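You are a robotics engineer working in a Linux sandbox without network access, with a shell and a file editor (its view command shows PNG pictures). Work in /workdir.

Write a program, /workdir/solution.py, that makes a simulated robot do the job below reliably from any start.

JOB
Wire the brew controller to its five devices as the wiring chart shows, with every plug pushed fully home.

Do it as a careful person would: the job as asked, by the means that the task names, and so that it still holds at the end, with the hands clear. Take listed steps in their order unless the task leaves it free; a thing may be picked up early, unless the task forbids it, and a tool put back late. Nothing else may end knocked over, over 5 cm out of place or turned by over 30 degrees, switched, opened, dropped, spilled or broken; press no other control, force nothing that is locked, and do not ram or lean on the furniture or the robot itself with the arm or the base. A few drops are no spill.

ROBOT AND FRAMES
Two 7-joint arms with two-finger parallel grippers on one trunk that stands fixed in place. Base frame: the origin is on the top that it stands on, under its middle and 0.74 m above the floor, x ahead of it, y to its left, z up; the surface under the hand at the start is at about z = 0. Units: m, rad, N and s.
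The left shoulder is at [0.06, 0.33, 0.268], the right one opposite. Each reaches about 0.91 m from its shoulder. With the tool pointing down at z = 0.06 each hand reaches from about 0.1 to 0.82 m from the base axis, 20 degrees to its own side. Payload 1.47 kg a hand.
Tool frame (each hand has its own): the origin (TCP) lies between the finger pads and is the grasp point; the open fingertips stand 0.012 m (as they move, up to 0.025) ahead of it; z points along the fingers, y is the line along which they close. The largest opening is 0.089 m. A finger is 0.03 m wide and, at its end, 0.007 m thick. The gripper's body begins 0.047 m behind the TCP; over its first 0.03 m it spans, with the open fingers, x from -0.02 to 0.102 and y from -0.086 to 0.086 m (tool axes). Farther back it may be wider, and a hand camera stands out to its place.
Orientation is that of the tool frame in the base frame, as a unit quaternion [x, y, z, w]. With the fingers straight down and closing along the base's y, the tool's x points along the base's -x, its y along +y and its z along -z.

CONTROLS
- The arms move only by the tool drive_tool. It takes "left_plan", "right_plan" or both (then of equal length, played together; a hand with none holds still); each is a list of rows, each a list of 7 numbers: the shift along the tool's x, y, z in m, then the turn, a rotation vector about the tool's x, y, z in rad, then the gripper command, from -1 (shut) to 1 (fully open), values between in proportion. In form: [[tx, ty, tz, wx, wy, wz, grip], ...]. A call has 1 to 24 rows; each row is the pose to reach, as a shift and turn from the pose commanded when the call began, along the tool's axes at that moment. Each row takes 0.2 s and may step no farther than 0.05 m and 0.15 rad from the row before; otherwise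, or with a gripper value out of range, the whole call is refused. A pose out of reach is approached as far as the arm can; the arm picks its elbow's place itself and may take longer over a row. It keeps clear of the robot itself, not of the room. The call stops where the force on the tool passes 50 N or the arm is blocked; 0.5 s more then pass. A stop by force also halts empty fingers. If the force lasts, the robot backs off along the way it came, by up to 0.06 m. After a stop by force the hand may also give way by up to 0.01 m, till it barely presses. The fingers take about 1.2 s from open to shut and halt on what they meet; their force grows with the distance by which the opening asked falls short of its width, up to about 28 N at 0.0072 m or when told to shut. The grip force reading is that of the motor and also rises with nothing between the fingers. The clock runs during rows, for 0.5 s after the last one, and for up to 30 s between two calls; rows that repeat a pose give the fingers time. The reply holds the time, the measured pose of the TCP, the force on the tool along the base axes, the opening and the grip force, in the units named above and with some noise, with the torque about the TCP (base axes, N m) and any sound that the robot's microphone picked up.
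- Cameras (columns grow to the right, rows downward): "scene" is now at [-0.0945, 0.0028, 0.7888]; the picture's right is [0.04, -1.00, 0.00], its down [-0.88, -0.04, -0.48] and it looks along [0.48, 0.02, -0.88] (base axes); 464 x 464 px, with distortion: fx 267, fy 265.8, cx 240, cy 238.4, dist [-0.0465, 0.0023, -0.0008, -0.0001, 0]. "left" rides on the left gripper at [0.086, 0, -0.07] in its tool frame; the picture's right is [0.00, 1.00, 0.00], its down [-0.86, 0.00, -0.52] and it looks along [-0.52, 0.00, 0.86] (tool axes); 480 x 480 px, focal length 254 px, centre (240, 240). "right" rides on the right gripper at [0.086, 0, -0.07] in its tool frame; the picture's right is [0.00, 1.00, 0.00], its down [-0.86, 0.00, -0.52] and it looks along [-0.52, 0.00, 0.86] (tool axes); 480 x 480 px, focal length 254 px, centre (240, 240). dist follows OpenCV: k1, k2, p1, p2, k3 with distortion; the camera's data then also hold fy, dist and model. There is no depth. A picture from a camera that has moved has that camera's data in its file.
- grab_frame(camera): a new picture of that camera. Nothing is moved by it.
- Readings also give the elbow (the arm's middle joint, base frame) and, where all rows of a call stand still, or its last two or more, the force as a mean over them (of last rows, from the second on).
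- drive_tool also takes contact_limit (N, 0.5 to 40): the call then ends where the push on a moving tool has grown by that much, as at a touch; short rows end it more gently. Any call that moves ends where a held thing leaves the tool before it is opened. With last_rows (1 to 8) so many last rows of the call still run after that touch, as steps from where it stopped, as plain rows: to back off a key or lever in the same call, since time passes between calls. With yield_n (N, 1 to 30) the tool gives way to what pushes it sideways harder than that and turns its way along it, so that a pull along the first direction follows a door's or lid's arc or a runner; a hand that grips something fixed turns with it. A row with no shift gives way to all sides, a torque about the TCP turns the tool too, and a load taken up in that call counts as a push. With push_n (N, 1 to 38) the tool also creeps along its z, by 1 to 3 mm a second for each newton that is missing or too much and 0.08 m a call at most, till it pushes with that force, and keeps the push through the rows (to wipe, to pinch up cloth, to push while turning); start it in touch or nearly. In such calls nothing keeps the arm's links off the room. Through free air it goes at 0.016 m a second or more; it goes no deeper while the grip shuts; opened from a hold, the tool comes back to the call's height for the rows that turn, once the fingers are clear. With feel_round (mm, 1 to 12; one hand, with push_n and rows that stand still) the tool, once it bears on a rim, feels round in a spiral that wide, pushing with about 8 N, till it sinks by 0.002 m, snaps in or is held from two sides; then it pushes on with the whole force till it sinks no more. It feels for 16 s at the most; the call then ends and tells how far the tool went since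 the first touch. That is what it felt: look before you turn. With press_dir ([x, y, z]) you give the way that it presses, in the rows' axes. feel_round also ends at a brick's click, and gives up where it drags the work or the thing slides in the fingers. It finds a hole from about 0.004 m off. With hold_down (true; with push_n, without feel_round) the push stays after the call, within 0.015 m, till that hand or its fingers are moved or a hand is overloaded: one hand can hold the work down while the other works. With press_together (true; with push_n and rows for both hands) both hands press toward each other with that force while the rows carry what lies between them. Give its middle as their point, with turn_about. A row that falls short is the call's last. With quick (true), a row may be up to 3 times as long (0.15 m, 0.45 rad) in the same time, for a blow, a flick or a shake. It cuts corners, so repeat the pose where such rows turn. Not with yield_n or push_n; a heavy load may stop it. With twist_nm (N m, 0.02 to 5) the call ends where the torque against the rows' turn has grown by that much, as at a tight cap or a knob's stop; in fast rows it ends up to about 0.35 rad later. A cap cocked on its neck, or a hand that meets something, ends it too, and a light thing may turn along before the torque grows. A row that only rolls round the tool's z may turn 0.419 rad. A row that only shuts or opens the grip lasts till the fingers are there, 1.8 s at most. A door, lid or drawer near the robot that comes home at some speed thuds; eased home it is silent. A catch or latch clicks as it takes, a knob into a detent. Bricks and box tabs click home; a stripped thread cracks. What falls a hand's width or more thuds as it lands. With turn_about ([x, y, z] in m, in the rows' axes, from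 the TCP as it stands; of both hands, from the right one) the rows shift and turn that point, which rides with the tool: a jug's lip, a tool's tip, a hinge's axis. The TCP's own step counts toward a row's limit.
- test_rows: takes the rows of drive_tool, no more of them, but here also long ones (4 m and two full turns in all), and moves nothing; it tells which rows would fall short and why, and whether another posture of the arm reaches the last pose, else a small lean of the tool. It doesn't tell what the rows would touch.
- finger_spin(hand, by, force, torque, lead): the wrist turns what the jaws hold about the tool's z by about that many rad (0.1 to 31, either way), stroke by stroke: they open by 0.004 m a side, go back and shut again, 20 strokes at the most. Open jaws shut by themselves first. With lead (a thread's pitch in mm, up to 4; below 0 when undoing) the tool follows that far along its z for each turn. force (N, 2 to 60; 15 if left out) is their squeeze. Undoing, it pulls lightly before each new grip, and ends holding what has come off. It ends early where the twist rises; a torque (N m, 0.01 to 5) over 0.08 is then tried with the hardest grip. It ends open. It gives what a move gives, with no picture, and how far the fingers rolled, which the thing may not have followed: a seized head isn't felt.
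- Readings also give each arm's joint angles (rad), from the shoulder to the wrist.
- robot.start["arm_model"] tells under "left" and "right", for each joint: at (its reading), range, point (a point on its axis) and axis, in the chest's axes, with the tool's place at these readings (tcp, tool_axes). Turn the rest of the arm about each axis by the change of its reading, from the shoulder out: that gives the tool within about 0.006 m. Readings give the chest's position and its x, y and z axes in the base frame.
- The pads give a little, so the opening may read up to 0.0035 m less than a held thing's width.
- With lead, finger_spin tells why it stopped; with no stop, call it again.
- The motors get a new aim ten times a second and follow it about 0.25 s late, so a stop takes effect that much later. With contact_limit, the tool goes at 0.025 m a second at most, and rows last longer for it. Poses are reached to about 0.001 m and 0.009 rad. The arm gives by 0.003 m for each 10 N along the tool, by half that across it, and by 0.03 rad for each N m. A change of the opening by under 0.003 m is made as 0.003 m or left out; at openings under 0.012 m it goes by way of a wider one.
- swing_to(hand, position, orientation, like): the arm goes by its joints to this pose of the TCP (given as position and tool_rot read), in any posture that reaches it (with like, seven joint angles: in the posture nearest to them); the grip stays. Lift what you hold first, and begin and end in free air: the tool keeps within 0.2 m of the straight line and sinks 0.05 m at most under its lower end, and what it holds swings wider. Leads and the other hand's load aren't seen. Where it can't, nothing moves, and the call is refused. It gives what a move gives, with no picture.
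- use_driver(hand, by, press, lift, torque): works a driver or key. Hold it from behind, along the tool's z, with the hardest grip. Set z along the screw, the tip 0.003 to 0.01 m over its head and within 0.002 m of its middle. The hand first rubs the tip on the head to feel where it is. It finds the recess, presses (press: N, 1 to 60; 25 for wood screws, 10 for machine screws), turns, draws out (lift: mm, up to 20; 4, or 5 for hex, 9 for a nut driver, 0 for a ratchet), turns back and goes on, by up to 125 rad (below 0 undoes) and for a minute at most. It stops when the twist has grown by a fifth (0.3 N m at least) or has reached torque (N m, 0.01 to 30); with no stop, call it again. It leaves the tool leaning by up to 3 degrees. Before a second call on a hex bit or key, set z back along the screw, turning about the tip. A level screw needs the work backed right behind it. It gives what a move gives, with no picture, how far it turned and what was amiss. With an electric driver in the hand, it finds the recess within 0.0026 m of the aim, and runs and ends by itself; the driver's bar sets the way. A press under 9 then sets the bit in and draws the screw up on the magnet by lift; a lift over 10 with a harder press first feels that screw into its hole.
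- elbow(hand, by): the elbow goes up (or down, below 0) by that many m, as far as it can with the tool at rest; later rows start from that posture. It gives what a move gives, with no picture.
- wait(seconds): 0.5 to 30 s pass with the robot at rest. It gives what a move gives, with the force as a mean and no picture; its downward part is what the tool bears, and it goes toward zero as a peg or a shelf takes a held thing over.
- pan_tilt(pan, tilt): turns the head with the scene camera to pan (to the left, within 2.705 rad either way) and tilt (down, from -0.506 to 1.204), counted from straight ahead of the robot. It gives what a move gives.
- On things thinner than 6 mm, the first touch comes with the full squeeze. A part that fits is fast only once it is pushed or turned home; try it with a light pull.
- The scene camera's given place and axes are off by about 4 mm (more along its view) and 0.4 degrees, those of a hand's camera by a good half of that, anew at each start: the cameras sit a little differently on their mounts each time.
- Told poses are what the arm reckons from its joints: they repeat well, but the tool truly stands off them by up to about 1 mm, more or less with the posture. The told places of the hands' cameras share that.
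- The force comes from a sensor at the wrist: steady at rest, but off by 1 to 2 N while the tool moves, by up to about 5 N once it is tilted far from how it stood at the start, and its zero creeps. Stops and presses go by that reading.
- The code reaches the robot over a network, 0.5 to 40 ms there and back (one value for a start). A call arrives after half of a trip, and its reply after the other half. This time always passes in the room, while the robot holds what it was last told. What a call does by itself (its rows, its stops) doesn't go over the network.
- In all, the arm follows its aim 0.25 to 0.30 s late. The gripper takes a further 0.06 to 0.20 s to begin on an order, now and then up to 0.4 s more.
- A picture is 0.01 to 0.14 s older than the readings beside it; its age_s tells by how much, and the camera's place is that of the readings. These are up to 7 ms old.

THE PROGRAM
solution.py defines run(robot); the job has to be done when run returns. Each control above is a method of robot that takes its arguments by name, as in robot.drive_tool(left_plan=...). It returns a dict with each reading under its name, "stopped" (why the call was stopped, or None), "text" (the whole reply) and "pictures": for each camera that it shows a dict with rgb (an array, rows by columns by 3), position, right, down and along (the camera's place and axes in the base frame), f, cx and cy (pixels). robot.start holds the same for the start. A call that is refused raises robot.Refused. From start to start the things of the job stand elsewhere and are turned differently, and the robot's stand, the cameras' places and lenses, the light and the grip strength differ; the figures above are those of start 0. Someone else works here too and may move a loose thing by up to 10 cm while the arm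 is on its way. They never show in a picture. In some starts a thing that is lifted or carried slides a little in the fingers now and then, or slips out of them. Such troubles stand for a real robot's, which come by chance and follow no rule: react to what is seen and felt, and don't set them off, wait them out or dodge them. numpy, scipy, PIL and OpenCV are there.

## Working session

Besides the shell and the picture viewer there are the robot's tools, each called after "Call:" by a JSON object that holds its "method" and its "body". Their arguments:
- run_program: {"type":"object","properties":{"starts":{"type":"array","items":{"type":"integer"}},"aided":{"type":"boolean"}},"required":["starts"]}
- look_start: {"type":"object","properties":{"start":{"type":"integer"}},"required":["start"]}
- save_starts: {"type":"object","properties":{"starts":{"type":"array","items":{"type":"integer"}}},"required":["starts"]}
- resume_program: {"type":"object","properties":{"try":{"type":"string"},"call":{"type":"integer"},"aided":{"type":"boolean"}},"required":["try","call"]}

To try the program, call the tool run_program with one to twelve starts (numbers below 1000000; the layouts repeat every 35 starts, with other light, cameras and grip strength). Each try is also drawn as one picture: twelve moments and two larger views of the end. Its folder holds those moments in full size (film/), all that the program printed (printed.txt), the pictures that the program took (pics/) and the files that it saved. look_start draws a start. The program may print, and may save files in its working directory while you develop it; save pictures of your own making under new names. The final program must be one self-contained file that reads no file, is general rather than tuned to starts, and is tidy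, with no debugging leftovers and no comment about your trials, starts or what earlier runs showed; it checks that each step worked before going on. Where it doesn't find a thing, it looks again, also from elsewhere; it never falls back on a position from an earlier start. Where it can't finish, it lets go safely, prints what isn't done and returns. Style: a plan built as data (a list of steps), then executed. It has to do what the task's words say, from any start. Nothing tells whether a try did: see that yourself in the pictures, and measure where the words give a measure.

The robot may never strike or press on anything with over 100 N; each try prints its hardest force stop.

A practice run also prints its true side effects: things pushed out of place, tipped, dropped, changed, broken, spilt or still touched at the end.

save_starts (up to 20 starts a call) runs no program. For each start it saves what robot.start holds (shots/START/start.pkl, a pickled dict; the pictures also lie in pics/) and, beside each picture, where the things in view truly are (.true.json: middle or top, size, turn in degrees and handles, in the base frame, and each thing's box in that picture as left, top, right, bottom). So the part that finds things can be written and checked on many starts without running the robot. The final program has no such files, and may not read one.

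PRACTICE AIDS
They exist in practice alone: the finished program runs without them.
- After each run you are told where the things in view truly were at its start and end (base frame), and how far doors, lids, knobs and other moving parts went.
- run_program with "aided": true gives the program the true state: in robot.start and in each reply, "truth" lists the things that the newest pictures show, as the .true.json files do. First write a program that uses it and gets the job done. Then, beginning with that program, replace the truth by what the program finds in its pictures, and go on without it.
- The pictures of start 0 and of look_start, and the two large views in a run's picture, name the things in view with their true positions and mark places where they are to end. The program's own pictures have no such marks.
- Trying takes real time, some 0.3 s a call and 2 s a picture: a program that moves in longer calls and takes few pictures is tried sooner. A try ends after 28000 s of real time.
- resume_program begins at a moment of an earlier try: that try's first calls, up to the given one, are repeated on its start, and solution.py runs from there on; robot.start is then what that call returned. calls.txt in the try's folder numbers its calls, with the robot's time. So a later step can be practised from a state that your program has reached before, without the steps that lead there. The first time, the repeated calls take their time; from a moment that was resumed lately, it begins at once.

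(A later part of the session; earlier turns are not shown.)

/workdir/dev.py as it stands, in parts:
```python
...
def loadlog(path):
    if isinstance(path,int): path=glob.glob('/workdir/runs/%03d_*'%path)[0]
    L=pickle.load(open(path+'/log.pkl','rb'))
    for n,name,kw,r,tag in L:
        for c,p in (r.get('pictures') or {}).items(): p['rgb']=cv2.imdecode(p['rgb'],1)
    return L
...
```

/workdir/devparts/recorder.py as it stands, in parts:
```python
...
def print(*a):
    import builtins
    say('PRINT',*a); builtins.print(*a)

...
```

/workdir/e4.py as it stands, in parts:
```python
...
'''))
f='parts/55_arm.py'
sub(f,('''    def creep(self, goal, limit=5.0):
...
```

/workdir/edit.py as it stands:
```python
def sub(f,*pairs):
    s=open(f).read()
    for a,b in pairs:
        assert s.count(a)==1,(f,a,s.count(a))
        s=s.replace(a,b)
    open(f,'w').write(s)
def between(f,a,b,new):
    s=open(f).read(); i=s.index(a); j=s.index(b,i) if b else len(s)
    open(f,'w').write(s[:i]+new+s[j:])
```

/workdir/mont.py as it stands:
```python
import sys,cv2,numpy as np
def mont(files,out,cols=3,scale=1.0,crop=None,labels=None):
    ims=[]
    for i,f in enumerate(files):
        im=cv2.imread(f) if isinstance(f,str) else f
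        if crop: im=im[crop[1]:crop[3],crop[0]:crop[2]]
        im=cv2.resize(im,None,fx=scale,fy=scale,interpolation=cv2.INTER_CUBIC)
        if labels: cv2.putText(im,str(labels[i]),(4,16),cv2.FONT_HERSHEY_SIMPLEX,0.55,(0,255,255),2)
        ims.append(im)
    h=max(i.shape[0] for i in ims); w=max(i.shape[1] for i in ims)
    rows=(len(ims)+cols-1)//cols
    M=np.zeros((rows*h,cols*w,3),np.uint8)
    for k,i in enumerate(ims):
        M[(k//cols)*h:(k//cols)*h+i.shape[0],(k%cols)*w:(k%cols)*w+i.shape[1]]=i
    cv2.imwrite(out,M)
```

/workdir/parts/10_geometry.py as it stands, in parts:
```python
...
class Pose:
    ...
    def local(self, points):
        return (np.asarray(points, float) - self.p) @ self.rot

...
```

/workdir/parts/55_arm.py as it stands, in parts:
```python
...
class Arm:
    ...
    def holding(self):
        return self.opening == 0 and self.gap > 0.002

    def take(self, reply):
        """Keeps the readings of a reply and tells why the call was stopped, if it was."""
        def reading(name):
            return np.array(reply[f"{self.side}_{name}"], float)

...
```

```bash
cd /workdir && cat parts/70_job.py
```

```text
# ---------------------------------------------------------------- doing the job

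# Places along the board and turns of the hand from which the sockets' holes are looked at.
HOLE_VIEWS = [("left", 0.23, 0.2), ("left", 0.04, -0.35), ("left", 0.04, 0.45),
              ("right", -0.23, -0.3), ("right", -0.04, 0.3), ("right", -0.04, -0.45)]
# Places from which the table is looked over, and those that are added in turn while something isn't found.
SURVEY = [(-0.03, y, 0.24) for y in (0.25, 0.0, -0.25)]
SEARCHES = [[], [(-0.02, y, 0.19) for y in (0.32, 0.13, -0.13, -0.32)],
            [(-0.13, y, 0.24) for y in (0.3, 0.1, -0.1, -0.3)]]


@dataclass
class Move:
    """How an arm gets to a hold, and where it lays the plug down; with no place, the plug goes into its socket."""
    arm: Arm
    route: list
    hold: Hold
    way_out: list
    place: Pose
    clutter: Clutter


def way_down(hold, place):
    """A slanting way down, which lays the plug out ahead of the hold."""
    ahead = np.interp(hold.back, (0, 0.08, 0.16), (0, 0.08, 0))
    return [lifted(place.level.shifted(ahead * hold.plug.pose.level.rot[:, 0])), place]


def way_in(socket, front):
    """The hand's poses above the socket, before it and with the plug home; `front` is the plug in the hand."""
    tip = KINDS[SOCKETS[socket][1]].tip
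    above, before, home = [placed(x, SOCKETS[socket][0], SOCKET_Z) @ front.inverse()
                           for x in (-tip - 0.024, -tip - 0.009, 0.0)]
    return [above.shifted(0.03 * UP), before, home]


def in_hand(hand, plug):
    """Where the fingers have a plug once they have closed on it and so brought it into line."""
    x, _, z = hand.local(plug.p)
    return placed(x, 0, z, 0, plug.pitch - hand.pitch)


class Bench:
    """The two arms, the plan, and what is known of the board."""

    def __init__(self, robot, plan):
        self.robot, self.plan = robot, plan
        self.arms = {side: Arm(robot, side) for side in ("left", "right")}
        self.busy = "left"
        self.board, self.latest = None, None
        self.mirages = []

    @property
    def seated(self):
        return [step.socket for step in self.plan if step.state != LOOSE]

    # ---- looking

    def use(self, side):
        """An arm to work with, once the other is out of its way."""
        self.arms["right" if side == "left" else "left"].retire(self.board)
        self.busy = side
        self.arms[side].rise(self.board)
        return self.arms[side]

    def view_from(self, pose, sides):
        """A picture by the first of the arms that can bring its hand to a pose."""
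        for side in sides:
            route = self.arms[side].best_route([self.board @ pose], self.board)[1]
            if route:
                arm = self.use(side)
                arm.follow(route)
                arm.drive([arm.pose])
                return arm.look()
        raise Setback("no arm can look from there")

    def view_down(self, place):
        """A picture of the table from a place, by the arm that is out already unless the other is much nearer."""
        y = self.board.at(place)[1] + (0.13 if self.busy == "left" else -0.13)
        return self.view_from(placed(*place, 0, -0.25), ("left", "right") if y > 0 else ("right", "left"))

    def find_sockets(self):
        """Finds the board roughly, from farther off if need be, and then exactly by its sockets' holes."""
        views = [View(picture) for picture in self.robot.start["pictures"].values()]
        for pan in (None, 0.0, 0.35, -0.35):
            if pan is not None:
                for arm in self.arms.values():
                    arm.retire(self.board)
                self.robot.pan_tilt(pan=pan, tilt=0.95)
                views.append(View(self.robot.grab_frame(camera="scene")["pictures"]["scene"]))
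            self.board, match = find_board(views)
            if match < 0.45:
                continue
            self.robot.tag = 'holes'  # DEV
            close = [self.view_from(placed(0, y, 0, yaw) @ placed(-0.045, 0, 0.115, 0, 0.3), [side])
                     for side, y, yaw in HOLE_VIEWS]
            self.board, mounts, holes = fit_board(close, self.board)
            say('board', match, self.board.p, self.board.yaw, len(holes))  # DEV
            if all(sum(side == seer for seer, _ in holes) >= 4 for side in self.arms):
                for side, arm in self.arms.items():
                    arm.mount = mounts[side]
                return
        raise Setback("the sockets are not to be found")

    def take_stock(self, places):
        """Looks the table and the sockets over, and brings each step up to date."""
        self.robot.tag = 'survey'  # DEV
        places = sorted(places, key=lambda place: place[1], reverse=self.busy == "left")
        views = {place: self.view_down(place) for place in places}
        sights = [Sight(views[place], self.board, SOCKET_Z) for place in SURVEY]
        for step in self.plan:
            self.check_seat(step, sights)
        self.match_plugs([Sight(view, self.board) for view in views.values()])

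    def check_seat(self, step, sights):
        """Compares a step's socket with what is known of it; a second look decides where the two differ."""
        def seen(sights):
            plug = plug_at(sights, step.colour, step.socket)
            if plug is None:
                return LOOSE, None
            if step is self.latest and step.pulls < MOST_PULLS and pinches(plug):
                return PINCHING, plug
            return HOME if step.state == HOME and -plug.pose.p[0] < step.leeway else HALF_IN, plug

        if not step.offered:
            return
        state, step.plug = seen(sights)
        if state != step.state:
            self.robot.tag = 'seat'  # DEV
            say('  doubt', self.robot.n, step.socket, step.state, '->', state, step.plug and (step.plug.pose.p[0], step.plug.score))  # DEV
            place = (-0.02, np.clip(SOCKETS[step.socket][0], -0.28, 0.28), 0.19)
            step.state, step.plug = seen([Sight(self.view_down(place), self.board, SOCKET_Z)])
            say('  again', step.state, step.plug and (step.plug.pose.p[0], step.plug.score))  # DEV
        if step.state == LOOSE:
            step.fall_back()

    def loose_plugs(self, sights, colour):
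        return loose_plugs(sights, colour, [socket for socket in WIRING[colour] if socket in self.seated])

    def match_plugs(self, sights):
        """Gives each open step the loose plug on its socket's side, where one is seen."""
        for colour in WIRING:
            steps = [step for step in self.plan if step.colour == colour and step.state == LOOSE]
            plugs = self.loose_plugs(sights, colour) if steps else []
            plugs.sort(key=lambda plug: sum(m.colour == colour and m.apart(plug) < 0.008 for m in self.mirages))
            for step, plug in zip(steps, sorted(plugs[:len(steps)], key=lambda plug: -plug.middle[1]) + [None, None]):
                step.plug = plug

    def inspect(self, step):
        """Measures how a step's plug lies, from both sides and, after a miss, from farther back as well."""
        self.robot.tag = 'side ' + step.colour  # DEV
        (x, y, _), across = step.plug.middle, step.plug.pose.level.rot[:, 1] * (0.05, 0.11, 0)
        across *= np.sign(across[1] + 1e-9) * (1 if self.busy == "left" else -1)
        centre = np.array([min(x + 0.04, -abs(across[0])), np.clip(y, -0.28, 0.28), 0.19])
        places = [centre + across, centre - across] + [(max(x - 0.06, -0.13), centre[1], 0.24)] * (step.misses > 0)
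        sights = [Sight(self.view_down(place), self.board) for place in places]
        plugs = [measure(sights, plug) for plug in self.loose_plugs(sights, step.colour)
                 if plug.apart(step.plug) < 0.02]
        plugs = [plug for plug in plugs if plug.score > 0.42]
        if not plugs:
            self.mirages.append(step.plug)
            raise Setback("the plug is not where it was seen")
        step.plug = max(plugs, key=lambda plug: plug.score - 20 * plug.apart(step.plug))
        return sights

    # ---- choosing

    def choose(self, step, sights):
        """The best way on for a step: straight into the socket, or to a free place first."""
        clutter, options = Clutter(sights, step.plug), []
        for hold in holds_of(step.plug, cord_course(sights, step.plug)):
            failures = sum(hold.entrance.distance(hand)[0] < 0.01 for hand in step.failed_holds)
            cost = hold.cost + 5 * clutter.mess(hold) + 1.5 * failures
            options.append((cost + 2 + 0.6 * step.shifts, hold, True))
            if hold.firm:
                options.append((cost, hold, False))
        best, least, tried = None, np.inf, []
        for cost, hold, shift in sorted(options, key=lambda option: option[0]):
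            if cost + 0.7 > least:
                break
            folded = fold_room(self.board.at([hold.hand.p, hold.entrance.p])).min() < 0
            sort = shift, hold.backwards, round(hold.hand.yaw, 1), folded
            rooms = (hand_room(pose, hold.opening, self.seated) for pose in (hold.hand, hold.entrance))
            if sort in tried or min(rooms) < 0.002:
                continue
            way_out, freed = hold.way_out(clutter.covers(hold), self.board, self.seated)
            if not (shift or freed):
                continue
            tried.append(sort)
            place = free_place(clutter, hold, step.shift_wanted(), self.board, self.seated) if shift else None
            way = [hold.lookout.at_height(max(hold.lookout.p[2], SWING_Z)), hold.entrance, hold.hand, *way_out,
                   *(way_down(hold, place) if shift else way_in(step.socket, in_hand(hold.hand, step.plug.pose)))]
            for arm in self.arms.values():
                strain, route = arm.best_route([self.board @ pose for pose in way], self.board)
                if cost + strain < least:
                    best, least = Move(arm, route, hold, way_out, place, clutter), cost + strain
        if best is None:
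            raise Setback("no hand can get at the plug")
        dev_choice(self, best, least)  # DEV
        return best

    def approach(self, step):
        """Brings a hand over the plug, and settles on a move by what its camera sees from there."""
        sights = self.inspect(step)
        move = self.choose(step, sights)
        for last in (False, False, True):
            arm, aim = self.use(move.arm.side), move.hold
            arm.follow(move.route)
            arm.opening = aim.opening
            arm.move(self.board @ aim.lookout)
            arm.fingers(aim.opening)
            self.robot.tag = 'close ' + step.colour  # DEV
            sight = Sight(arm.look(), self.board)
            if aim.back < 0.1 and sight.sees(step.plug.middle):
                fit, score = settle([sight], step.colour, step.plug.fit)
                if score < 0.25 or np.linalg.norm((fit - step.plug.fit)[:3]) > 0.006:
                    step.failed_holds.append(aim.entrance)
                    raise Setback("the plug is no longer where it was seen")
            if last:
                return move
            sights.append(sight)
            step.plug = measure(sights, step.plug)
            dev_error(self, step.plug)  # DEV
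            move = self.choose(step, sights)
            far, angle = aim.hand.distance(move.hold.hand)
            if move.arm is arm and far < 0.03 and angle < 0.5 and move.route[-1][5] * arm.joints[5] > 0:
                return move

    # ---- handling

    def grasp(self, arm, hold):
        """Closes the fingers on a hold; tells where the plug's front sits in the hand."""
        self.robot.tag = 'take'  # DEV
        arm.opening, arm.heard = hold.opening, []
        arm.move(self.board @ hold.entrance.at_height(CARRY_Z + 0.02), within=0.001)
        arm.fingers(hold.opening)
        for pose in (hold.entrance, hold.hand.at_height(hold.entrance.p[2]), hold.hand):
            if arm.pose.distance(self.board @ pose)[0] > 0.002 and arm.glide(self.board @ pose, 0.04, contact_limit=4):
                arm.drive([arm.pose.shifted(0.001 * UP)])
                break
        hand, plug = self.board.inverse() @ arm.pose, hold.plug.pose
        if hand.distance(hold.hand)[0] > 0.005:
            raise Setback("the fingers can't get down round the lead")
        arm.fingers(0)
        say('  gap', arm.gap, hold.hand.local(hand.p))  # DEV
        on_body = LEAST_BODY < arm.gap < 0.019
        if not (0.002 < arm.gap < 0.0105 if hold.back else on_body or 0.0058 < arm.gap < 0.0085):
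            raise Setback("the fingers don't hold the lead as they should")
        if on_body and abs(plug.p[2] - PLUG_Z) < 0.001 and not kind_of(hold.plug.colour).flat:
            plug = plug.at_height(arm.gap / 2)
        front = in_hand(hand, plug)
        if not on_body:
            front.p[0] = max(front.p[0], -min(GRIPS))
        return front

    def draw_out(self, move):
        """Lifts a held lead; where another cord holds the fingers back, they give way to it and go up."""
        arm = move.arm
        drawn = arm.creep(self.board @ move.way_out[0], 4)
        if not (drawn and arm.creep(self.board @ move.way_out[1], 4)):
            arm.give_way(self.board)
            arm.rise(self.board, CARRY_Z, attempts=3)
        if not drawn and not move.place and move.clutter.covers(move.hold):
            raise Setback("another cord may still lie on the plug")

    def lay_down(self, arm, hold, place):
        self.robot.tag = 'lay'  # DEV
        above, below = way_down(hold, place)
        if not arm.creep(self.board @ Pose(above.p, place.rot)):
            below = lifted(self.board.inverse() @ arm.pose).at_height(place.p[2])
        arm.creep(self.board @ below.shifted(0.002 * UP), 4)

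    def insert(self, arm, step, front):
        """Brings the held plug into its socket and pushes until it has snapped in and goes no deeper."""
        def depth():
            return mouth.local(arm.pose.at(tip.p))[0]

        kind, mouth = kind_of(step.colour), socket_pose(self.board, step.socket)
        tip = front @ placed(kind.tip, 0, 0)
        above, before, home = [self.board @ pose for pose in way_in(step.socket, front)]
        self.robot.tag = 'carry'  # DEV
        if not (arm.creep(above, 7 + 2 * min(step.misses, 2)) and arm.creep(before)):
            raise Setback("something holds the lead back")
        if abs(arm.gap - arm.closed_on) > 0.001:
            raise Setback("the plug has slipped in the fingers")
        step.offered = True
        arm.move(before, 0.05, within=0.0003)
        self.robot.tag = 'ready ' + step.colour; arm.look(); self.robot.tag = 'push'  # DEV
        zero = arm.force, arm.torque
        arm.glide(home, 0.012, contact_limit=3)
        dev_state(arm, mouth, tip, zero, 'touch')  # DEV
        if arm.holding and depth() < kind.tip - 0.007:
            arm.drive([arm.pose] * 3, feel_round=4, push_n=8, press_dir=[-1, 0, 0])
            dev_state(arm, mouth, tip, zero, 'felt')  # DEV
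        if not (arm.holding and depth() > 0.002 and self.push(arm, mouth, tip, zero)):
            arm.glide(arm.pose.shifted(before.p - home.p), 0.03, contact_limit=35)
            raise Setback("the plug doesn't go home")
        step.state, step.clicked = HOME, True

    @staticmethod
    def push(arm, mouth, tip, zero):
        """Pushes on, giving way sideways and to a plug that sits tilted; tells whether the plug snapped in."""
        def load():
            force, torque = (arm.force - zero[0]) @ mouth.rot, (arm.torque - zero[1]) @ mouth.rot
            return force, torque + np.cross(mouth.local(arm.pose.p) - (0.003, 0, 0), force)

        pivot, snapped = tip @ placed(-0.008, 0, 0), False
        tilt = (arm.pose @ tip).pitch
        tilt *= abs(tilt) > 0.07
        for _ in range(20):
            start, (force, moment) = mouth.local(arm.pose.at(pivot.p)), load()
            if abs(moment[1]) > 0.1 and not snapped:
                tilt = np.clip(tilt - np.copysign(0.04, moment[1]), tip.pitch - 0.16, min(tip.pitch + 0.55, 0.32))
            aim = start + (0.002, *np.clip(0.00015 * force[1:], -0.001, 0.001))
            arm.drive([mouth @ placed(*aim, 0, tilt) @ pivot.inverse()])
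            depth, push = mouth.local(arm.pose.at(pivot.p))[0], -load()[0][0]
            snapped = any("snap" in sound for sound in arm.heard)
            if push > HARDEST_PUSH or (snapped and push > FIRM_PUSH and depth - start[0] < 0.0004):
                break
            if not arm.holding or mouth.local(arm.pose.p)[0] > -0.016 or depth > 0.018:
                break
        dev_state(arm, mouth, tip, zero, 'pushed')  # DEV
        for _ in range(4):
            if np.linalg.norm(arm.force - zero[0]) > 2.5:
                arm.drive([arm.pose.shifted(0.00022 * (arm.force - zero[0]))])
        return snapped

    def pull_out(self, arm, hold):
        """Draws a held plug out of its socket and lowers it to the table."""
        outside = hold.hand @ placed(-0.05, 0, 0)
        if not arm.glide(self.board @ outside, 0.03, contact_limit=35):
            arm.glide(self.board @ outside.at_height(FINGERTIP + 0.004), 0.06, contact_limit=4)

    def mend(self, step):
        """Pushes home a plug that stands out of its socket. One that pinches a cord or won't snap in comes out."""
        kind, mouth = kind_of(step.colour), socket_pose(self.board, step.socket)
        hold = Hold(step.plug, step.plug.pose @ placed(max(GRIPS), 0, FINGERTIP - 0.004), kind.width, max(PLAYS), 0)
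        way = [self.board @ pose for pose in (hold.hand.at_height(SWING_Z), hold.hand)]
        routes = {side: arm.best_route(way, self.board) for side, arm in self.arms.items()}
        arm = self.use(min(routes, key=lambda side: routes[side][0]))
        arm.follow(arm.best_route(way, self.board)[1])
        try:
            tip = self.grasp(arm, hold) @ placed(kind.tip, 0, 0)
            if step.state == PINCHING:
                step.pulls += 1
                self.pull_out(arm, hold)
                raise Setback("it has pinched another cord")
            snapped = self.push(arm, mouth, tip, (arm.force, arm.torque))
            if not snapped and not step.clicked:
                self.pull_out(arm, hold)
                raise Setback("the plug doesn't go home")
            step.state, step.clicked = HOME, True
            if not snapped:
                step.leeway += 0.0015
        except Setback:
            if arm.opening == 0 and not arm.holding:
                step.fall_back()
            raise
        finally:
            self.let_go(arm, hold)

    def let_go(self, arm, hold):
        self.robot.tag = 'letgo'  # DEV
        held = arm.gap if arm.holding else 0.0
        arm.fingers(max(held, hold.width if hold.back else kind_of(hold.plug.colour).width) + 0.009)
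        arm.rise(self.board, CLEAR_Z)

    def fetch(self, step):
        """Takes a loose plug to its socket, or to a free place if it can't be held well enough for that."""
        move = self.approach(step)
        arm, hold = move.arm, move.hold
        try:
            front = self.grasp(arm, hold)
            if not move.place and kind_of(step.colour).flat and arm.gap < LEAST_BODY:
                raise Setback("the fingers have missed the plug's body")
            self.draw_out(move)
            if move.place:
                self.lay_down(arm, hold, move.place)
                step.shifts += 1
            else:
                self.insert(arm, step, front)
        except Setback:
            step.failed_holds.append(hold.entrance)
            if arm.holding and arm.pose.p[2] > hold.hand.p[2] + 0.012:
                arm.glide(self.board @ lifted(self.board.inverse() @ arm.pose), 0.08, contact_limit=8)
                self.lay_down(arm, hold, free_place(move.clutter, hold, np.zeros(3), self.board, self.seated))
            raise
        finally:
            self.let_go(arm, hold)

    # ---- following the plan

    def next_step(self):
        """The step to work on now, or None where no open step's plug is in sight."""
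        steps = [step for step in self.plan if step.state != HOME and step.plug and step.tries < MOST_TRIES]
        return next(iter([step for step in steps if step.state != LOOSE] or easiest_order(steps)), None)

    def attempt(self, step):
        """One try at a step. A plug that has just been laid down comes next; one that keeps failing has to wait."""
        say('==', self.robot.n, step.colour, step.socket, step.plug.pose.p[:2], round(step.plug.pose.yaw, 2), 'HALF' * (step.state == HALF_IN), 'unseen', [s.socket for s in self.plan if not s.plug])  # DEV
        self.latest = step
        try:
            (self.fetch if step.state == LOOSE else self.mend)(step)
            step.urgency = 4 - step.shifts
            say('SEATED', self.robot.n, self.seated)  # DEV
        except Setback as setback:
            print(f"The {step.colour} plug for {step.socket} needs another try: {setback}.")
            step.urgency = 4 - 2 * (step.misses + 1) ** 2
        step.tries += 1

    def work(self):
        """Goes on until the pictures show every plug home, or nothing more can be done."""
        fruitless = 0
        while fruitless < 2 * len(SEARCHES):
            try:
                self.take_stock(SURVEY + SEARCHES[fruitless % len(SEARCHES)])
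            except Setback as setback:
                print(f"Looking again: {setback}.")
                fruitless += 1
                continue
            if all(step.state == HOME for step in self.plan):
                say('seat', self.robot.n, *[(s.socket, round(float(s.plug.pose.p[0]), 4), round(float(s.plug.score), 2)) for s in self.plan])  # DEV
                return
            step = self.next_step()
            fruitless = 0 if step else fruitless + 1
            if step:
                self.attempt(step)

    def stand_back(self):
        for arm in self.arms.values():
            try:
                arm.retire(self.board)
            except Setback as setback:
                print(f"The {arm.side} arm stays where it is: {setback}.")


def run(robot):
    plan = [Step(colour, socket) for colour, sockets in WIRING.items() for socket in sockets]
    bench = Bench(robot, plan)
    try:
        bench.find_sockets()
        bench.work()
    except (Setback, robot.Refused) as setback:
        print(f"Stopping: {setback}.")
    bench.stand_back()
    undone = [f"Not done: the {step.colour} lead is {step.state} {step.socket}." for step in plan if step.state != HOME]
    print("\n".join(undone) or "All ten plugs are home.")
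```

```bash
cd /workdir && cat parts/40_holds.py
```

```text
# ---------------------------------------------------------------- where to take a lead, and where to lay it

@dataclass(eq=False)
class Hold:
    """A way to take a lead, in the board's frame; `back` is how far behind the plug it has the cord."""
    plug: Plug
    hand: Pose
    width: float
    play: float
    cost: float
    entry: tuple = (0.0, 0.0, 0.0)
    back: float = 0.0
    backwards: bool = False

    @property
    def opening(self):
        return self.width + self.play

    @property
    def firm(self):
        """Whether the plug can be pushed into its socket with this hold; a flat one would roll in a neck hold."""
        return not (self.back or self.backwards or (self.width == NECK_WIDTH and kind_of(self.plug.colour).flat))

    @property
    def entrance(self):
        return self.hand.shifted(self.hand.level.rot @ self.entry)

    @property
    def lookout(self):
        """The hand's pose above the hold from which its camera sees both the hold and the plug."""
        return self.hand.level.at_height(0.15 + 1.2 * min(self.back, 0.1))

    def way_out(self, covered, board, seated):
        """The hand's poses that draw the plug back and lift it, and whether that frees it of a cord that covers it."""
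        wanted = 0.055 if self.back else 0.025
        if covered and self.firm:
            wanted = kind_of(self.plug.colour).tip - self.plug.pose.local(self.hand.p)[0] - 0.002
        for pull in (wanted, 0.012, 0.0):
            pose = self.hand.shifted(self.hand.level.rot @ (pull if self.backwards else -pull, self.entry[1], 0.002))
            if hand_room(pose, self.width, seated) > 0.002 and fold_room(board.at(pose.p)) > 0:
                break
        return [pose, lifted(pose)], pull == wanted or not covered


def lifted(hand):
    """The pose to which a hand rises from the table: back from the board, and high enough to turn."""
    return Pose(np.array([min(hand.p[0], -0.06), hand.p[1], CARRY_Z]), hand.rot)


def hand_room(hand, opening, seated):
    """The room that a hand leaves to the fixtures and to the plugs in the sockets."""
    parts = [(-0.015, 0.015, opening / 2 + 0.007, -FINGERTIP), (-0.008, 0.008, opening / 2 + 0.014, -0.015),
             (-0.015, 0.015, opening / 2 + 0.007, 0.015)]
    points = np.concatenate([mesh(np.linspace(x0, x1, 7), np.linspace(-half, half, 11), z).reshape(-1, 3)
                             for x0, x1, half, z in parts + HAND_PARTS])
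    x, y, z = hand.at(points).T
    plugs = [(-BODY - NECK - 0.01, 0.0, SOCKETS[socket][0] - 0.009, SOCKETS[socket][0] + 0.009, SOCKET_Z + PLUG_Z)
             for socket in seated]
    room = min(np.max([x0 - x, x - x1, y0 - y, y - y1, z - top], 0).min() for x0, x1, y0, y1, top in FIXTURES + plugs)
    return min(room, z[points[:, 2] > 0].min() - 0.015)


def fold_room(points):
    """How much nearer to a shoulder a hand at these points of the base frame may come."""
    return np.linalg.norm(np.abs(points[..., :2]) - SHOULDER, axis=-1) - FOLDED


def footprint(hand, opening):
    """The spots that the fingers come down on or close over, weighted so that a cord across them sums to about 1."""
    spots = mesh(np.arange(-0.017, 0.0171, CELL), np.arange(-0.024, 0.0241, CELL), 0).reshape(-1, 3)
    weights = np.interp(np.abs(spots[:, 1]) - opening / 2, (0, 0.002, 0.007, 0.009), (1, 0.5, 0.4, 0))
    return hand.level.at(spots), weights / 160


class Clutter:
    """Where leads lie round a plug, as if seen straight from above: close to the table, and higher up."""
    REACH = 0.24

    def __init__(self, sights, plug):
        self.corner = plug.middle[:2] - self.REACH
        cells = mesh(*[c + np.arange(0, 2 * self.REACH, CELL) for c in self.corner], 0)[:, :, 0]
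        layers = [cv2.dilate(np.max(list(sight.without(plug).values()), 0), disc(3)) for sight in sights]
        layers = [np.where(sight.seen, layer, np.float32(2)) for sight, layer in zip(sights, layers)]
        heights = np.arange(0.002, 0.06, 0.002)
        filled = np.array([np.min([sight.read(layer, cells + z * UP, 2) for sight, layer in zip(sights, layers)], 0)
                           for z in heights])
        self.seen = filled[0] <= 1
        filled[filled > 1] = 0
        filled[:6] += 2 * cv2.morphologyEx(filled[2:6].min(0), cv2.MORPH_OPEN, disc(9))
        self.low, self.from_level = filled[:7].max(0), np.maximum.accumulate(filled[::-1])[::-1]

    def above(self, height):
        return self.from_level[np.clip(int(height / 0.002) - 1, 0, len(self.from_level) - 1)]

    def covers(self, hold):
        """Whether another cord lies across the part of the plug that is ahead of the fingers."""
        plug = hold.plug.pose
        ahead = np.arange(plug.local(hold.entrance.p)[0] + 0.012, kind_of(hold.plug.colour).tip + 0.002, CELL)
        return len(ahead) > 0 and read(self.above(0), self.corner, plug.at(mesh(ahead, 0, 0)[:, 0, 0])).max() > 0.5

    def mess(self, hold):
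        """How much is in the way of a hold, less what its entry pushes aside."""
        def amount(layer, hand):
            spots, weights = footprint(hand, hold.opening)
            return read(layer, self.corner, spots) @ weights

        if hold.entry[2]:
            return amount(self.above(0.017), hold.entrance) + amount(self.low, hold.hand)
        layer = self.above(hold.hand.p[2] - FINGERTIP - 0.004)
        return amount(layer, hold.entrance) + 0.1 * amount(layer, hold.hand)


def holds_of(plug, course):
    """The holds on a plug's body and neck, those along its cord, and some of them with the hand turned round."""
    lean = min(0.0, plug.pose.pitch + 0.35)
    holds = []
    for grip, cost in GRIPS.items():
        hand = placed(*plug.pose.at((grip, 0, 0)), plug.pose.yaw, lean)
        corner = FINGERTIP * np.cos(lean) + 0.015 * np.abs(np.sin(lean))
        height = corner + max(0.0026 - 0.004 * abs(lean), plug.middle[2] - 0.022)
        hand = hand @ placed(0, 0, (height - hand.p[2]) / np.cos(lean))
        width = kind_of(plug.colour).width if grip > -BODY - NECK else NECK_WIDTH
        holds += [Hold(plug, hand, width, play, cost + tight + detour, entry)
                  for play, tight in PLAYS.items() for entry, detour in ENTRIES.items()]
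    course = np.vstack([plug.pose.at([(-BODY - NECK + x, 0, 0) for x in (0.004, 0)]), course])
    for index in range(5, len(course) - 7, 2):
        (x, y, z), way = course[index - 3:index + 4].mean(0), course[index - 3] - course[index + 3]
        hand = placed(x, y, FINGERTIP + max(0.0005, z - 0.011), np.arctan2(way[1], way[0]))
        cost = 0.03 * index + 20 * abs(way[2])
        holds.append(Hold(plug, hand, CORD_WIDTH, max(PLAYS), cost, back=NECK + 0.004 * index))
    half_turn = placed(0, 0, 0, np.pi)
    return holds + [replace(hold, hand=hold.hand @ half_turn, cost=hold.cost + 1, backwards=True)
                    for hold in holds if not any(hold.entry)]


def free_place(clutter, hold, wish, board, seated):
    """The hand's pose that lays a held plug on bare table, shifted about as wished and turned towards the board."""
    plug = hold.plug.pose.level
    room = ndimage.distance_transform_edt(clutter.seen & (clutter.above(0) < 0.4)).astype(np.float32) * CELL
    most = 0.5 if hold.back else 1.2
    turned = Pose(plug.p, heading(plug.yaw - np.clip(plug.yaw, -most, most) * np.any(wish)))
    hand = turned @ plug.inverse() @ (hold.hand.at_height(FINGERTIP + 0.0005) if hold.back else hold.hand)
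    shifts = mesh(np.arange(-0.12, 0.121, 0.005), np.arange(-0.12, 0.121, 0.005), 0).reshape(-1, 3)
    fronts = plug.p + shifts
    clear = np.min([read(room, clutter.corner, turned.at((x, 0, 0)) + shifts) for x in (0.005, -0.015, -0.035)], 0)
    cost = 60 * np.maximum(0.02 - clear, 0) + 15 * np.linalg.norm(shifts - wish, axis=1)
    cost += 25 * np.maximum(fronts[:, 0] + 0.045, 0) + 30 * np.maximum(np.abs(fronts[:, 1] + 0.01) - 0.32, 0)
    cost += 60 * np.maximum(0.02 - fold_room(board.at(hand.p + shifts)), 0) + 30 * np.maximum(-0.2 - fronts[:, 0], 0)
    cost += 40 * np.maximum(0.22 - board.at(hand.p + shifts)[:, 0], 0)
    for socket in set(seated) & set(WIRING[hold.plug.colour]):
        stretch = np.linalg.norm((hand.p + shifts)[:, :2] - (0, SOCKETS[socket][0]), axis=1)
        cost += 40 * np.maximum(stretch + hold.back + 0.13 - CORD_LENGTH, 0)
    places = (hand.shifted(shifts[index]) for index in np.argsort(cost))
    return next((place for place in places if hand_room(place, hold.opening, seated) > 0.008), hold.hand)


# ---------------------------------------------------------------- the plan

LOOSE, HALF_IN, PINCHING, HOME = "not in", "not fully home in", "pinching a cord at", "home in"


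@dataclass(eq=False)
class Step:
    """One plug of a lead that is to go into one socket."""
    colour: str
    socket: str
    state: str = LOOSE
    offered: bool = False  # the plug has been put to the socket, so it may be in it
    clicked: bool = False
    leeway: float = 0.0027  # a plug that seems to stand out by more is pushed again
    plug: Plug = None
    tries: int = 0
    shifts: int = 0
    pulls: int = 0
    urgency: int = 0
    failed_holds: list = field(default_factory=list)

    @property
    def misses(self):
        """The tries so far that have got the plug nowhere."""
        return self.tries - self.shifts

    def fall_back(self):
        """Notes that the socket has been found empty."""
        self.state, self.offered, self.clicked = LOOSE, False, False

    def shift_wanted(self):
        """Away from the board and a little towards the socket, which keeps the cord from twisting."""
        aside = np.clip(SOCKETS[self.socket][0] - self.plug.middle[1], -0.02, 0.02)
        return np.array([-0.045, aside, 0]) * (1 + 0.4 * self.shifts)


def drape(first, second):
    """The likely course of a cord between two plugs."""
    t = np.linspace(0, 1, 40)[:, None]
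    weights = np.hstack([(1 - t) ** 3, 3 * t * (1 - t) ** 2, 3 * t * t * (1 - t), t ** 3])
    for reach in np.arange(0.02, 0.3, 0.01):
        ends = [end.at([(0, 0, 0), (-BODY - NECK - reach, 0, 0)])[:, :2] for end in (first, second)]
        course = weights @ np.vstack([ends[0], ends[1][::-1]])
        if np.linalg.norm(np.diff(course, axis=0), axis=1).sum() > CORD_LENGTH + BODY:
            break
    return course


def covered(plug):
    """For each lead, how much of it lies over a plug."""
    spots, weights = footprint(plug.pose @ placed(max(GRIPS), 0, 0), 0.026)
    return {colour: plug.sight.read(layer, spots) @ weights for colour, layer in plug.sight.without(plug).items()}


def riders(plug):
    """The leads that lie across a plug's cord and would be dragged along with it."""
    return {colour for colour, layer in plug.sight.soft.items() if colour != plug.colour and len(plug.cord)
            and read(layer, plug.sight.corner, plug.cord[:50]).max() > 0.55}


def easiest_order(steps):
    """The steps in the order that leaves each plug least covered by cords when its turn comes."""
    leads = {colour: frozenset(step for step in steps if step.colour == colour) for colour in WIRING}
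    lying, riding = {step: covered(step.plug) for step in steps}, {step: riders(step.plug) for step in steps}

    @lru_cache(None)
    def course(colour, left):
        loose = {step.socket: step.plug.pose for step in left}
        return drape(*[loose.get(socket) or placed(0, SOCKETS[socket][0], 0) for socket in WIRING[colour]])

    @lru_cache(None)
    def cover(step, colour, left):
        if left == leads[colour]:
            return min(1.3 * lying[step][colour], 1.0)
        cord, upset = course(colour, left), 0.0
        if colour == step.colour:
            twisted = cord[0, 1] < cord[-1, 1]
            upset = 5 * max(np.linalg.norm(cord[0] - cord[-1]) - 0.15, 0) + 0.3 * twisted
            cord = cord[15:] if step.socket == WIRING[colour][0] else cord[:-15]
        near = np.interp(np.linalg.norm(cord - step.plug.middle[:2], axis=1).min(), (0.02, 0.06), (1, 0))
        return upset + near * np.interp(step.plug.middle[0], (-0.12, -0.06), (0.9, 1.2))

    @lru_cache(None)
    def best(left):
        options = []
        for step in (step for step in steps if step in left):
            cost, order = best(left - {step})
            cost = 0.97 * cost + sum(cover(step, colour, left & leads[colour]) for colour in WIRING)
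            cost += 0.3 * sum(other.colour in riding[step] for other in left)
            cost += 0.12 * sum(len(left & lead) == 1 for lead in leads.values() if step not in lead)
            options.append((cost - 0.1 * len(left) * step.urgency, [step] + order))
        return min(options, key=lambda option: option[0], default=(0.0, []))

    return best(frozenset(steps))[1]
```

```bash
cd /workdir && cat calls.py && cat devparts/recorder.py && ls runs | tail -20 && cat chk.py
```

```text
from dev import *
L=loadlog(sys.argv[1]); b=board0(L); s='left'
for n,name,kw,r,tag in L:
    if int(sys.argv[2])<=n<=int(sys.argv[3]) and 'left_position' in r:
        s=kw.get('hand') or ('left' if 'left_plan' in kw else 'right')
        P=Pose(np.array(r[s+'_position']),Rotation.from_quat(r[s+'_tool_rot']).as_matrix()@DOWN)
        print(n,tag,name[:5],s[0],np.round(b.local(P.p),3),'yaw %.2f'%P.yaw,np.round(r[s+'_ft_force'],1),r[s+'_finger_gap'],(r['stopped'] or '')[:110],[l for l in r['text'].splitlines() if 'heard' in l] or '')
import pickle, time, traceback
class Recorder:
    """dev only"""
    def __init__(s, robot):
        s._r=robot; s.start=robot.start; s.Refused=robot.Refused; s.log=[]; s.n=0; s.truth=robot.start.get('truth'); s.tag=''
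        s.last=robot.start
    def __getattr__(s,name):
        f=getattr(s._r,name)
        def call(**kw):
            try: r=f(**kw)
            except s._r.Refused as e:
                s.log.append((s.n,name,kw,{'refused':str(e)},s.tag)); raise
            s.n+=1; s.last=r
            if r.get('truth'): s.truth=r['truth']
            s.log.append((s.n,name,kw,r,s.tag))
            return r
        return call
    def save(s):
        import cv2, numpy as np
        out=[]
        for n,name,kw,r,tag in [(0,'start',{},s.start,'')]+s.log:
            r=dict(r)
            if r.get('pictures'):
                r['pictures']={c:dict(p,rgb=cv2.imencode('.png',np.asarray(p['rgb'],np.uint8))[1]) for c,p in r['pictures'].items()}
            out.append((n,name,kw,r,tag))
        pickle.dump(out,open('log.pkl','wb'))
def recorded(fn):
    def run(robot):
        R=Recorder(robot)
        try: fn(R)
        except Exception: print(traceback.format_exc())
        finally: R.save()
    return run
def dev_error(bench,plug):
    T=[t for t in (bench.robot.truth or []) if t['name']==plug.colour+' plug']
    if not T: return
    k=kind_of(plug.colour)
    t=min(T,key=lambda t:np.linalg.norm(bench.board.local(t['centre'])-plug.middle)); cen=plug.pose.at((k.tip-t['size'][2]/2,0,0))
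    say('  seen',plug.colour,round(float(plug.score),2),'tilt',t['tilt'],'err',np.round((cen-bench.board.local(t['centre']))@plug.pose.rot*1000,1),round(float(np.degrees(wrap(plug.pose.yaw-np.radians(t['yaw']+90))))))
def dev_state(arm,mouth,tip,zero,w):
    say('  ',w,np.round(mouth.local(arm.pose.at(tip.p))*1000,1),np.round(np.degrees(rotvec(arm.pose.rot@tip.rot@mouth.rot.T)),1),np.round(arm.force-zero[0],1),arm.heard[-1:] or '')
def say(*a):
    open('dev.txt','a').write(' '.join(str(np.round(x,4).tolist() if isinstance(x,np.ndarray) else round(float(x),4) if isinstance(x,(float,np.floating)) else x) for x in a).replace('np.float64','').replace('np.float32','')+'\n')
def print(*a):
    import builtins
    say('PRINT',*a); builtins.print(*a)

def dev_choice(bench,m,least):
    h=m.hold; g=h.plug.pose.local(h.hand.p)[0]
    say('  choose',bench.robot.n,m.arm.side,'cost %.2f mess %.2f'%(least,m.clutter.mess(h)),'cord %.3f z %.3f'%(h.back,h.hand.p[2]-FINGERTIP) if h.back else 'grip %.3f'%g,'tight'*(h.play<0.01),h.entry if any(h.entry) else '','BACKW'*h.backwards,'pitch %.2f'%h.plug.pose.pitch if h.plug.pose.pitch else '','to',m.place and np.round(m.place.p[:2],3).tolist())
027_start21
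027_start22
027_start23
027_start24
027_start25
028_start38
028_start50
028_start59
028_start80
029_start80
030_start71
030_start72
030_start75
030_start76
030_start77
030_start79
030_start80
030_start82
030_start84
030_start86
import sys,glob,cv2,numpy as np
# chk.py RUN : first and last film frame, plus the chart, for each start
rows=[]
for d in sorted(glob.glob('runs/%03d_*'%int(sys.argv[1])),key=lambda p:int(p.split('start')[1])):
    if len(sys.argv)>2 and d.split('start')[1] not in sys.argv[2:]: continue
    f=sorted(glob.glob(d+'/film/*.png')); a,b=cv2.imread(f[0]),cv2.imread(f[-1])
    r=np.hstack([cv2.resize(i[70:290,0:420],None,fx=1.6,fy=1.6,interpolation=cv2.INTER_CUBIC) for i in (a,b)])
    cv2.putText(r,d[5:],(5,20),0,0.7,(0,255,255),2); rows.append(r)
cv2.imwrite('tmp/a.png',np.vstack(rows))
```

```bash
cd /workdir && cat > t80.py <<'E'
from dev import *
import glob
for d in sorted(glob.glob('runs/030_*')+glob.glob('runs/028_*')):
    L=loadlog(d); seq=[]; out=[]
    for n,name,kw,r,tag in L:
        if tag=='push' and name=='drive_tool' and 'left_position' in r:
            s='left' if 'left_plan' in kw else 'right'
            seq.append((n,r[s+'_finger_gap'],'snap' in r['text'],np.linalg.norm(r[s+'_ft_force'])))
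        elif seq and tag!='push':
            g=np.array([x[1] for x in seq]); sn=[i for i,x in enumerate(seq) if x[2]]
            k=sn[0]+1 if sn else len(g)
            out.append('%.1f/%+.1f/%+.1f%s'%(g[0]*1e3,(g[:k]-g[0])[np.abs(g[:k]-g[0]).argmax()]*1e3,(g-g[0])[np.abs(g-g[0]).argmax()]*1e3,'' if sn else '!'))
            seq=[]
    print(d[5:],' '.join(out))
E
python t80.py
```

```text
028_start38 17.0/-0.3/-0.3 16.7/+0.0/+0.0 12.7/+0.0/+0.0 12.7/+0.0/+0.0 12.7/+0.0/+0.6 12.7/+0.6/+0.6 12.7/+0.0/+0.0 12.7/+0.0/+0.0 12.7/+0.0/+0.0 13.3/+0.0/-0.6
028_start50 12.7/+0.0/+0.0 12.7/+0.0/+0.0 16.7/+0.0/+0.0 13.3/+0.0/-0.6 16.7/+0.0/+0.0 12.7/+0.0/+0.0 12.7/+0.6/+0.6 13.3/-0.6/-0.6 12.7/+0.0/+0.0 12.7/+0.0/+0.0
028_start59 16.8/+0.0/+0.0 16.8/+0.0/+0.0 12.8/+0.0/+0.0 12.8/+0.0/+0.0 13.2/-0.4/-0.4 7.2/-0.4/-0.4 12.8/+0.0/+0.0 12.8/+0.4/+0.4 12.8/+0.0/+0.0 13.2/-0.4/-0.4
028_start80 12.9/+0.0/+0.0 13.3/-0.4/-0.4 12.9/+0.0/+0.0 16.8/+0.4/+0.4 13.3/-0.4/-0.4 16.8/+0.0/+0.0 12.9/+0.0/+0.0 13.3/-0.4/-0.4 13.3/-0.4/-0.4 7.0/+0.0/-0.4
030_start71 16.8/+0.0/+0.0 16.8/+0.4/+0.4 12.8/+0.0/+0.0 7.2/-0.4/-0.4 12.8/+0.4/+0.4 7.2/-0.4/-0.4! 13.2/-0.4/-0.4 12.8/+0.0/+0.0 12.8/+0.4/+0.4 12.8/+0.0/+0.4 12.8/+0.0/+0.0
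030_start72 17.1/-0.3/-0.3 17.1/-0.3/-0.3 12.9/+0.0/+0.0 12.9/+0.0/+0.0 12.9/+0.0/+0.0 13.3/-0.4/-0.4 13.3/-0.4/-0.4 13.3/+0.0/-0.4 7.3/-0.7/-0.7 13.3/-0.4/-0.4
030_start75 12.9/+0.0/+0.0 12.9/+0.0/+0.0 16.6/+0.0/+0.0 17.0/-0.4/-0.4 12.9/+0.0/+0.0 13.3/-0.4/-0.4 12.9/+0.4/+0.4 13.3/+0.0/-0.4 12.9/+0.0/+0.4 12.9/+0.0/+0.0
030_start76 16.7/+0.6/+0.6 16.7/+0.0/+0.0 12.8/+0.0/+0.0 12.8/+0.0/+0.3 12.8/+0.3/+0.3 12.8/+0.3/+0.3 12.8/+0.0/+0.0 12.8/+0.0/+0.0 12.8/+0.3/+0.3 12.8/+0.0/+0.0
030_start77 16.9/+0.0/+0.0 16.9/+0.0/+0.0 13.0/+0.0/+0.0 13.3/-0.3/-0.3 13.0/+0.3/+0.3 13.0/+0.0/+0.0 13.0/+0.0/+0.0 13.0/+0.0/+0.0 7.2/+0.4/+0.4 13.0/+0.0/+0.0
030_start79 16.7/+0.0/+0.0 16.7/+0.0/+0.0 12.8/+0.0/+0.0 13.2/+0.0/-0.4 12.8/+0.4/+0.4 12.8/+0.0/+0.0 12.8/+0.0/+0.0 12.8/+0.4/+0.4 12.8/+0.4/+0.4 7.3/-0.5/-0.5
030_start80 12.9/+0.0/+0.0 12.9/+0.0/+0.0 12.9/+0.0/+0.0 16.8/+0.0/+0.0 13.3/-0.4/-0.4! 13.3/+0.0/+0.0 16.8/+0.0/+0.0 13.3/-0.4/-0.4 13.3/+0.0/-0.4 13.3/-0.4/-0.4 6.6/-6.6/-6.6!
030_start82 16.8/+0.0/+0.0 16.8/+0.0/+0.0 12.9/+0.0/+0.0 13.2/-0.3/-0.3 12.9/+0.3/+0.3 12.9/+0.3/+0.3 12.9/+0.0/+0.3 12.9/+0.3/+0.3 12.9/+0.0/+0.0 12.9/+0.0/+0.0
030_start84 12.7/+0.0/+0.0 13.1/-0.4/-0.4 12.7/+0.0/+0.0 13.1/-0.4/-0.4 17.3/-0.6/-0.6 16.7/+0.0/+0.6 12.7/+0.4/+0.4 12.7/+0.0/+0.0 12.7/+0.0/+0.0 12.7/+0.0/+0.0
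030_start86 16.8/+0.0/+0.0 16.8/+0.0/+0.0 12.7/+0.5/+0.5 12.7/+0.0/+0.0 12.7/+0.0/+0.0 12.7/+0.0/+0.5 12.7/+0.0/+0.0 12.7/+0.0/+0.0 7.2/+0.0/+0.0 7.2/+0.0/+0.0
```

```bash
cd /workdir && tail -25 runs/030_start80/dev.txt | cut -c1-220
```

```text
== 631 black controller POWER [-0.1892, -0.0423] 0.02  unseen []
  choose 637 left cost 0.43 mess 0.04 grip -0.020     to None
  seen black 0.76 tilt 90 err [-0.5, -1.2, -0.5] 0
  choose 642 left cost 0.17 mess 0.00 grip -0.020     to None
  gap 0.0133 [0.0005, 0.0002, -0.0002]
   touch [2.6, 1.6, 0.3] [0.2, -0.2, 0.4] [-1.0, 2.3, 2.0] 
   felt [7.5, 1.7, 0.2] [-5.3, 1.4, -2.4] [-5.4, -12.6, -2.7] 
   pushed [10.4, 1.8, 0.1] [0.0, 0.3, -0.1] [-18.6, -5.8, 4.1] ['heard: snap']
SEATED 667 ['HEATER', 'controller HEAT', 'controller POWER', 'controller TEMP', 'TEMP', 'controller pH', 'pH', 'controller FAN', 'FAN']
== 678 black BATTERY [-0.1623, 0.067] 0.15  unseen []
  choose 685 left cost 2.59 mess 0.21 grip -0.043 tight    to None
  seen black 0.74 tilt 90 err [-0.5, -0.8, -0.5] 1
  choose 689 left cost 2.40 mess 0.19 grip -0.042 tight    to None
  gap 0.007 [0.0002, -0.0007, 0.0012]
   touch [4.1, 1.0, 0.2] [-0.5, -0.5, 0.3] [2.5, 0.2, -0.5] 
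   pushed [9.6, 1.5, -3.0] [-0.2, 8.5, 0.2] [-1.6, 1.2, 6.4] 
PRINT The black plug for BATTERY needs another try: the plug doesn't go home.
  doubt 736 BATTERY not in -> not fully home in ((0.0015000000000000152), (0.7547951844753399))
  again not fully home in ((0.0015000000000000152), (0.8369332990082301))
== 740 black BATTERY [0.0015, 0.2895] -0.0 HALF unseen []
  gap 0.0144 [-0.0001, -0.0002, 0.0005]
   pushed [14.1, 1.8, -0.4] [0.3, 0.6, 0.1] [-19.3, 0.7, 3.5] ['heard: snap']
SEATED 759 ['HEATER', 'controller HEAT', 'BATTERY', 'controller POWER', 'controller TEMP', 'TEMP', 'controller pH', 'pH', 'controller FAN', 'FAN']
seat 771 ('HEATER', 0.0005, 0.84) ('controller HEAT', 0.0005, 0.81) ('BATTERY', -0.0005, 0.54) ('controller POWER', -0.0005, 0.6) ('controller TEMP', 0.0035, 0.68) ('TEMP', 0.0035, 0.68) ('controller pH', -0.0005, 0.86) 
PRINT All ten plugs are home.
```

```bash
cd /workdir && python calls.py runs/030_start80 694 730 | cut -c1-200
```

```text
694 take drive l [-0.207  0.055  0.029] yaw 0.15 [ 0.3 -0.1  0. ] 0.007  
695 take drive l [-0.233  0.052  0.03 ] yaw 0.15 [0.  0.1 0. ] 0.007  
696 take drive l [-0.232  0.052  0.09 ] yaw 0.15 [ 0.  -0.1  0.1] 0.007  
697 carry drive l [-0.083  0.285  0.095] yaw -0.01 [-0.1  0.3  0.2] 0.007  
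698 carry drive l [-0.067  0.285  0.064] yaw 0.00 [-0.1  0.1  0. ] 0.007  
699 carry drive l [-0.068  0.286  0.065] yaw 0.00 [-0.1  0.  -0.2] 0.007  
700 carry drive l [-0.067  0.287  0.064] yaw -0.01 [-0.1  0.  -0.1] 0.007  
701 carry drive l [-0.068  0.286  0.064] yaw 0.00 [-0.1 -0.4  0.2] 0.007  
702 carry drive l [-0.068  0.285  0.064] yaw -0.01 [0.  0.1 0.1] 0.007  
704 push drive l [-0.055  0.287  0.064] yaw 0.00 [ 2.5  0.3 -0.4] 0.0066 stopped in row 7 (left hand): the force on the tool changed by as much as was asked; the commanded pose now li 
705 push drive l [-0.055  0.286  0.064] yaw -0.00 [-2.1  2.   1. ] 0.0066  
706 push drive l [-0.055  0.287  0.064] yaw -0.00 [-2.9  0.8  0.1] 0.0066  
707 push drive l [-0.054  0.287  0.063] yaw -0.00 [-7.   0.8  0.9] 0.0066  
708 push drive l [-0.054  0.287  0.062] yaw -0.00 [-10.7   1.    1.7] 0.0062  
709 push drive l [-0.054  0.286  0.061] yaw -0.00 [-15.    1.6   2.5] 0.0062  
710 push drive l [-0.054  0.286  0.06 ] yaw -0.00 [-16.5   1.6   2.2] 0.0062  
711 push drive l [-0.053  0.286  0.06 ] yaw 0.01 [-19.5   1.6   1.9] 0.0062  
712 push drive l [-0.051  0.287  0.062] yaw -0.01 [-20.7   0.4   1.7] 0.0055  
713 push drive l [-0.051  0.286  0.061] yaw 0.00 [-23.6  -0.6   2.1] 0.0055  
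714 push drive l [-0.05   0.287  0.062] yaw -0.00 [-27.8   0.9   3. ] 0.0055  
715 push drive l [-0.049  0.287  0.064] yaw -0.00 [-29.    0.5   2. ] 0.0055  
716 push drive l [-0.048  0.287  0.064] yaw -0.00 [-34.7   1.6   5.2] 0.0055  
717 push drive l [-0.045  0.288  0.069] yaw 0.00 [-1.6  1.3  6.5] 0.0 stopped in row 1 (left hand): the force on the tool passed its limit at 50 N (the readings are from after the  
718 push drive l [-0.045  0.288  0.069] yaw 0.00 [0.7 0.9 3.3] 0.0  
719 push drive l [-0.046  0.288  0.069] yaw 0.00 [1.2 0.9 2.7] 0.0  
720 push drive l [-0.047  0.288  0.069] yaw 0.00 [-0.3  0.4  2.8] 0.0 stopped in row 1 (left hand): the held thing left the tool; the commanded pose is now the measured one 
721 push drive l [-0.047  0.288  0.069] yaw 0.00 [0.2 0.2 1. ] 0.0  
722 push drive l [-0.067  0.288  0.069] yaw 0.00 [0.1 0.2 0.1] 0.0  
723 letgo drive l [-0.067  0.288  0.069] yaw 0.00 [-0.1  0.7  0.1] 0.0218  
724 letgo drive l [-0.067  0.288  0.27 ] yaw 0.00 [0.  0.5 0. ] 0.0218  
725 survey swing l [-0.059  0.281  0.322] yaw 0.07 [-0.1  0.5  0.5] 0.0218  
726 survey swing l [-0.046  0.265  0.231] yaw -0.02 [0.2 0.7 0.1] 0.0218  
727 survey swing l [-0.035  0.247  0.241] yaw -0.00 [-0.2  0.3  0.1] 0.0218  
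728 survey drive l [-0.035  0.246  0.24 ] yaw -0.00 [-0.1  0.3  0.2] 0.0218  
730 survey swing l [-0.031 -0.003  0.24 ] yaw 0.00 [-0.3  0.7 -0.1] 0.0218  
```

```bash
cd /workdir && cp -r parts old/parts_v5 && python - <<'E'
from edit import *
sub('parts/55_arm.py',('''        return self.opening == 0 and self.gap > 0.002
''','''        return self.opening == 0 and self.gap > 0.002

    @property
    def slipped(self):
        return abs(self.gap - self.closed_on) > 0.0012
'''))
sub('parts/70_job.py',('        if abs(arm.gap - arm.closed_on) > 0.001:\n','        if arm.slipped:\n'),
 ('            if not arm.holding or mouth.local(arm.pose.p)[0] > -0.016 or depth > 0.018:','            if arm.slipped or mouth.local(arm.pose.p)[0] > -0.016 or depth > 0.018:'))
E
diff -r parts old/parts_v5; grep -n "gap" runs/030_*/dev.txt | awk '{print $3}' | sort | uniq -c
```

```text
diff -r parts/55_arm.py old/parts_v5/55_arm.py
24,27d23
<     @property
<     def slipped(self):
<         return abs(self.gap - self.closed_on) > 0.0012
< 
diff -r parts/70_job.py old/parts_v5/70_job.py
285c285
<         if arm.slipped:
---
>         if abs(arm.gap - arm.closed_on) > 0.001:
321c321
<             if arm.slipped or mouth.local(arm.pose.p)[0] > -0.016 or depth > 0.018:
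---
>             if not arm.holding or mouth.local(arm.pose.p)[0] > -0.016 or depth > 0.018:
      1 0.0
      2 0.0031
      1 0.0032
      1 0.0033
      1 0.0035
      1 0.007
      5 0.0072
      2 0.0073
      4 0.0127
     12 0.0128
     20 0.0129
      5 0.013
      8 0.0131
     15 0.0132
     12 0.0133
      1 0.0144
      3 0.0167
      6 0.0168
      1 0.0169
      2 0.017
      2 0.0171
      1 0.0172
      5 0.0173
```

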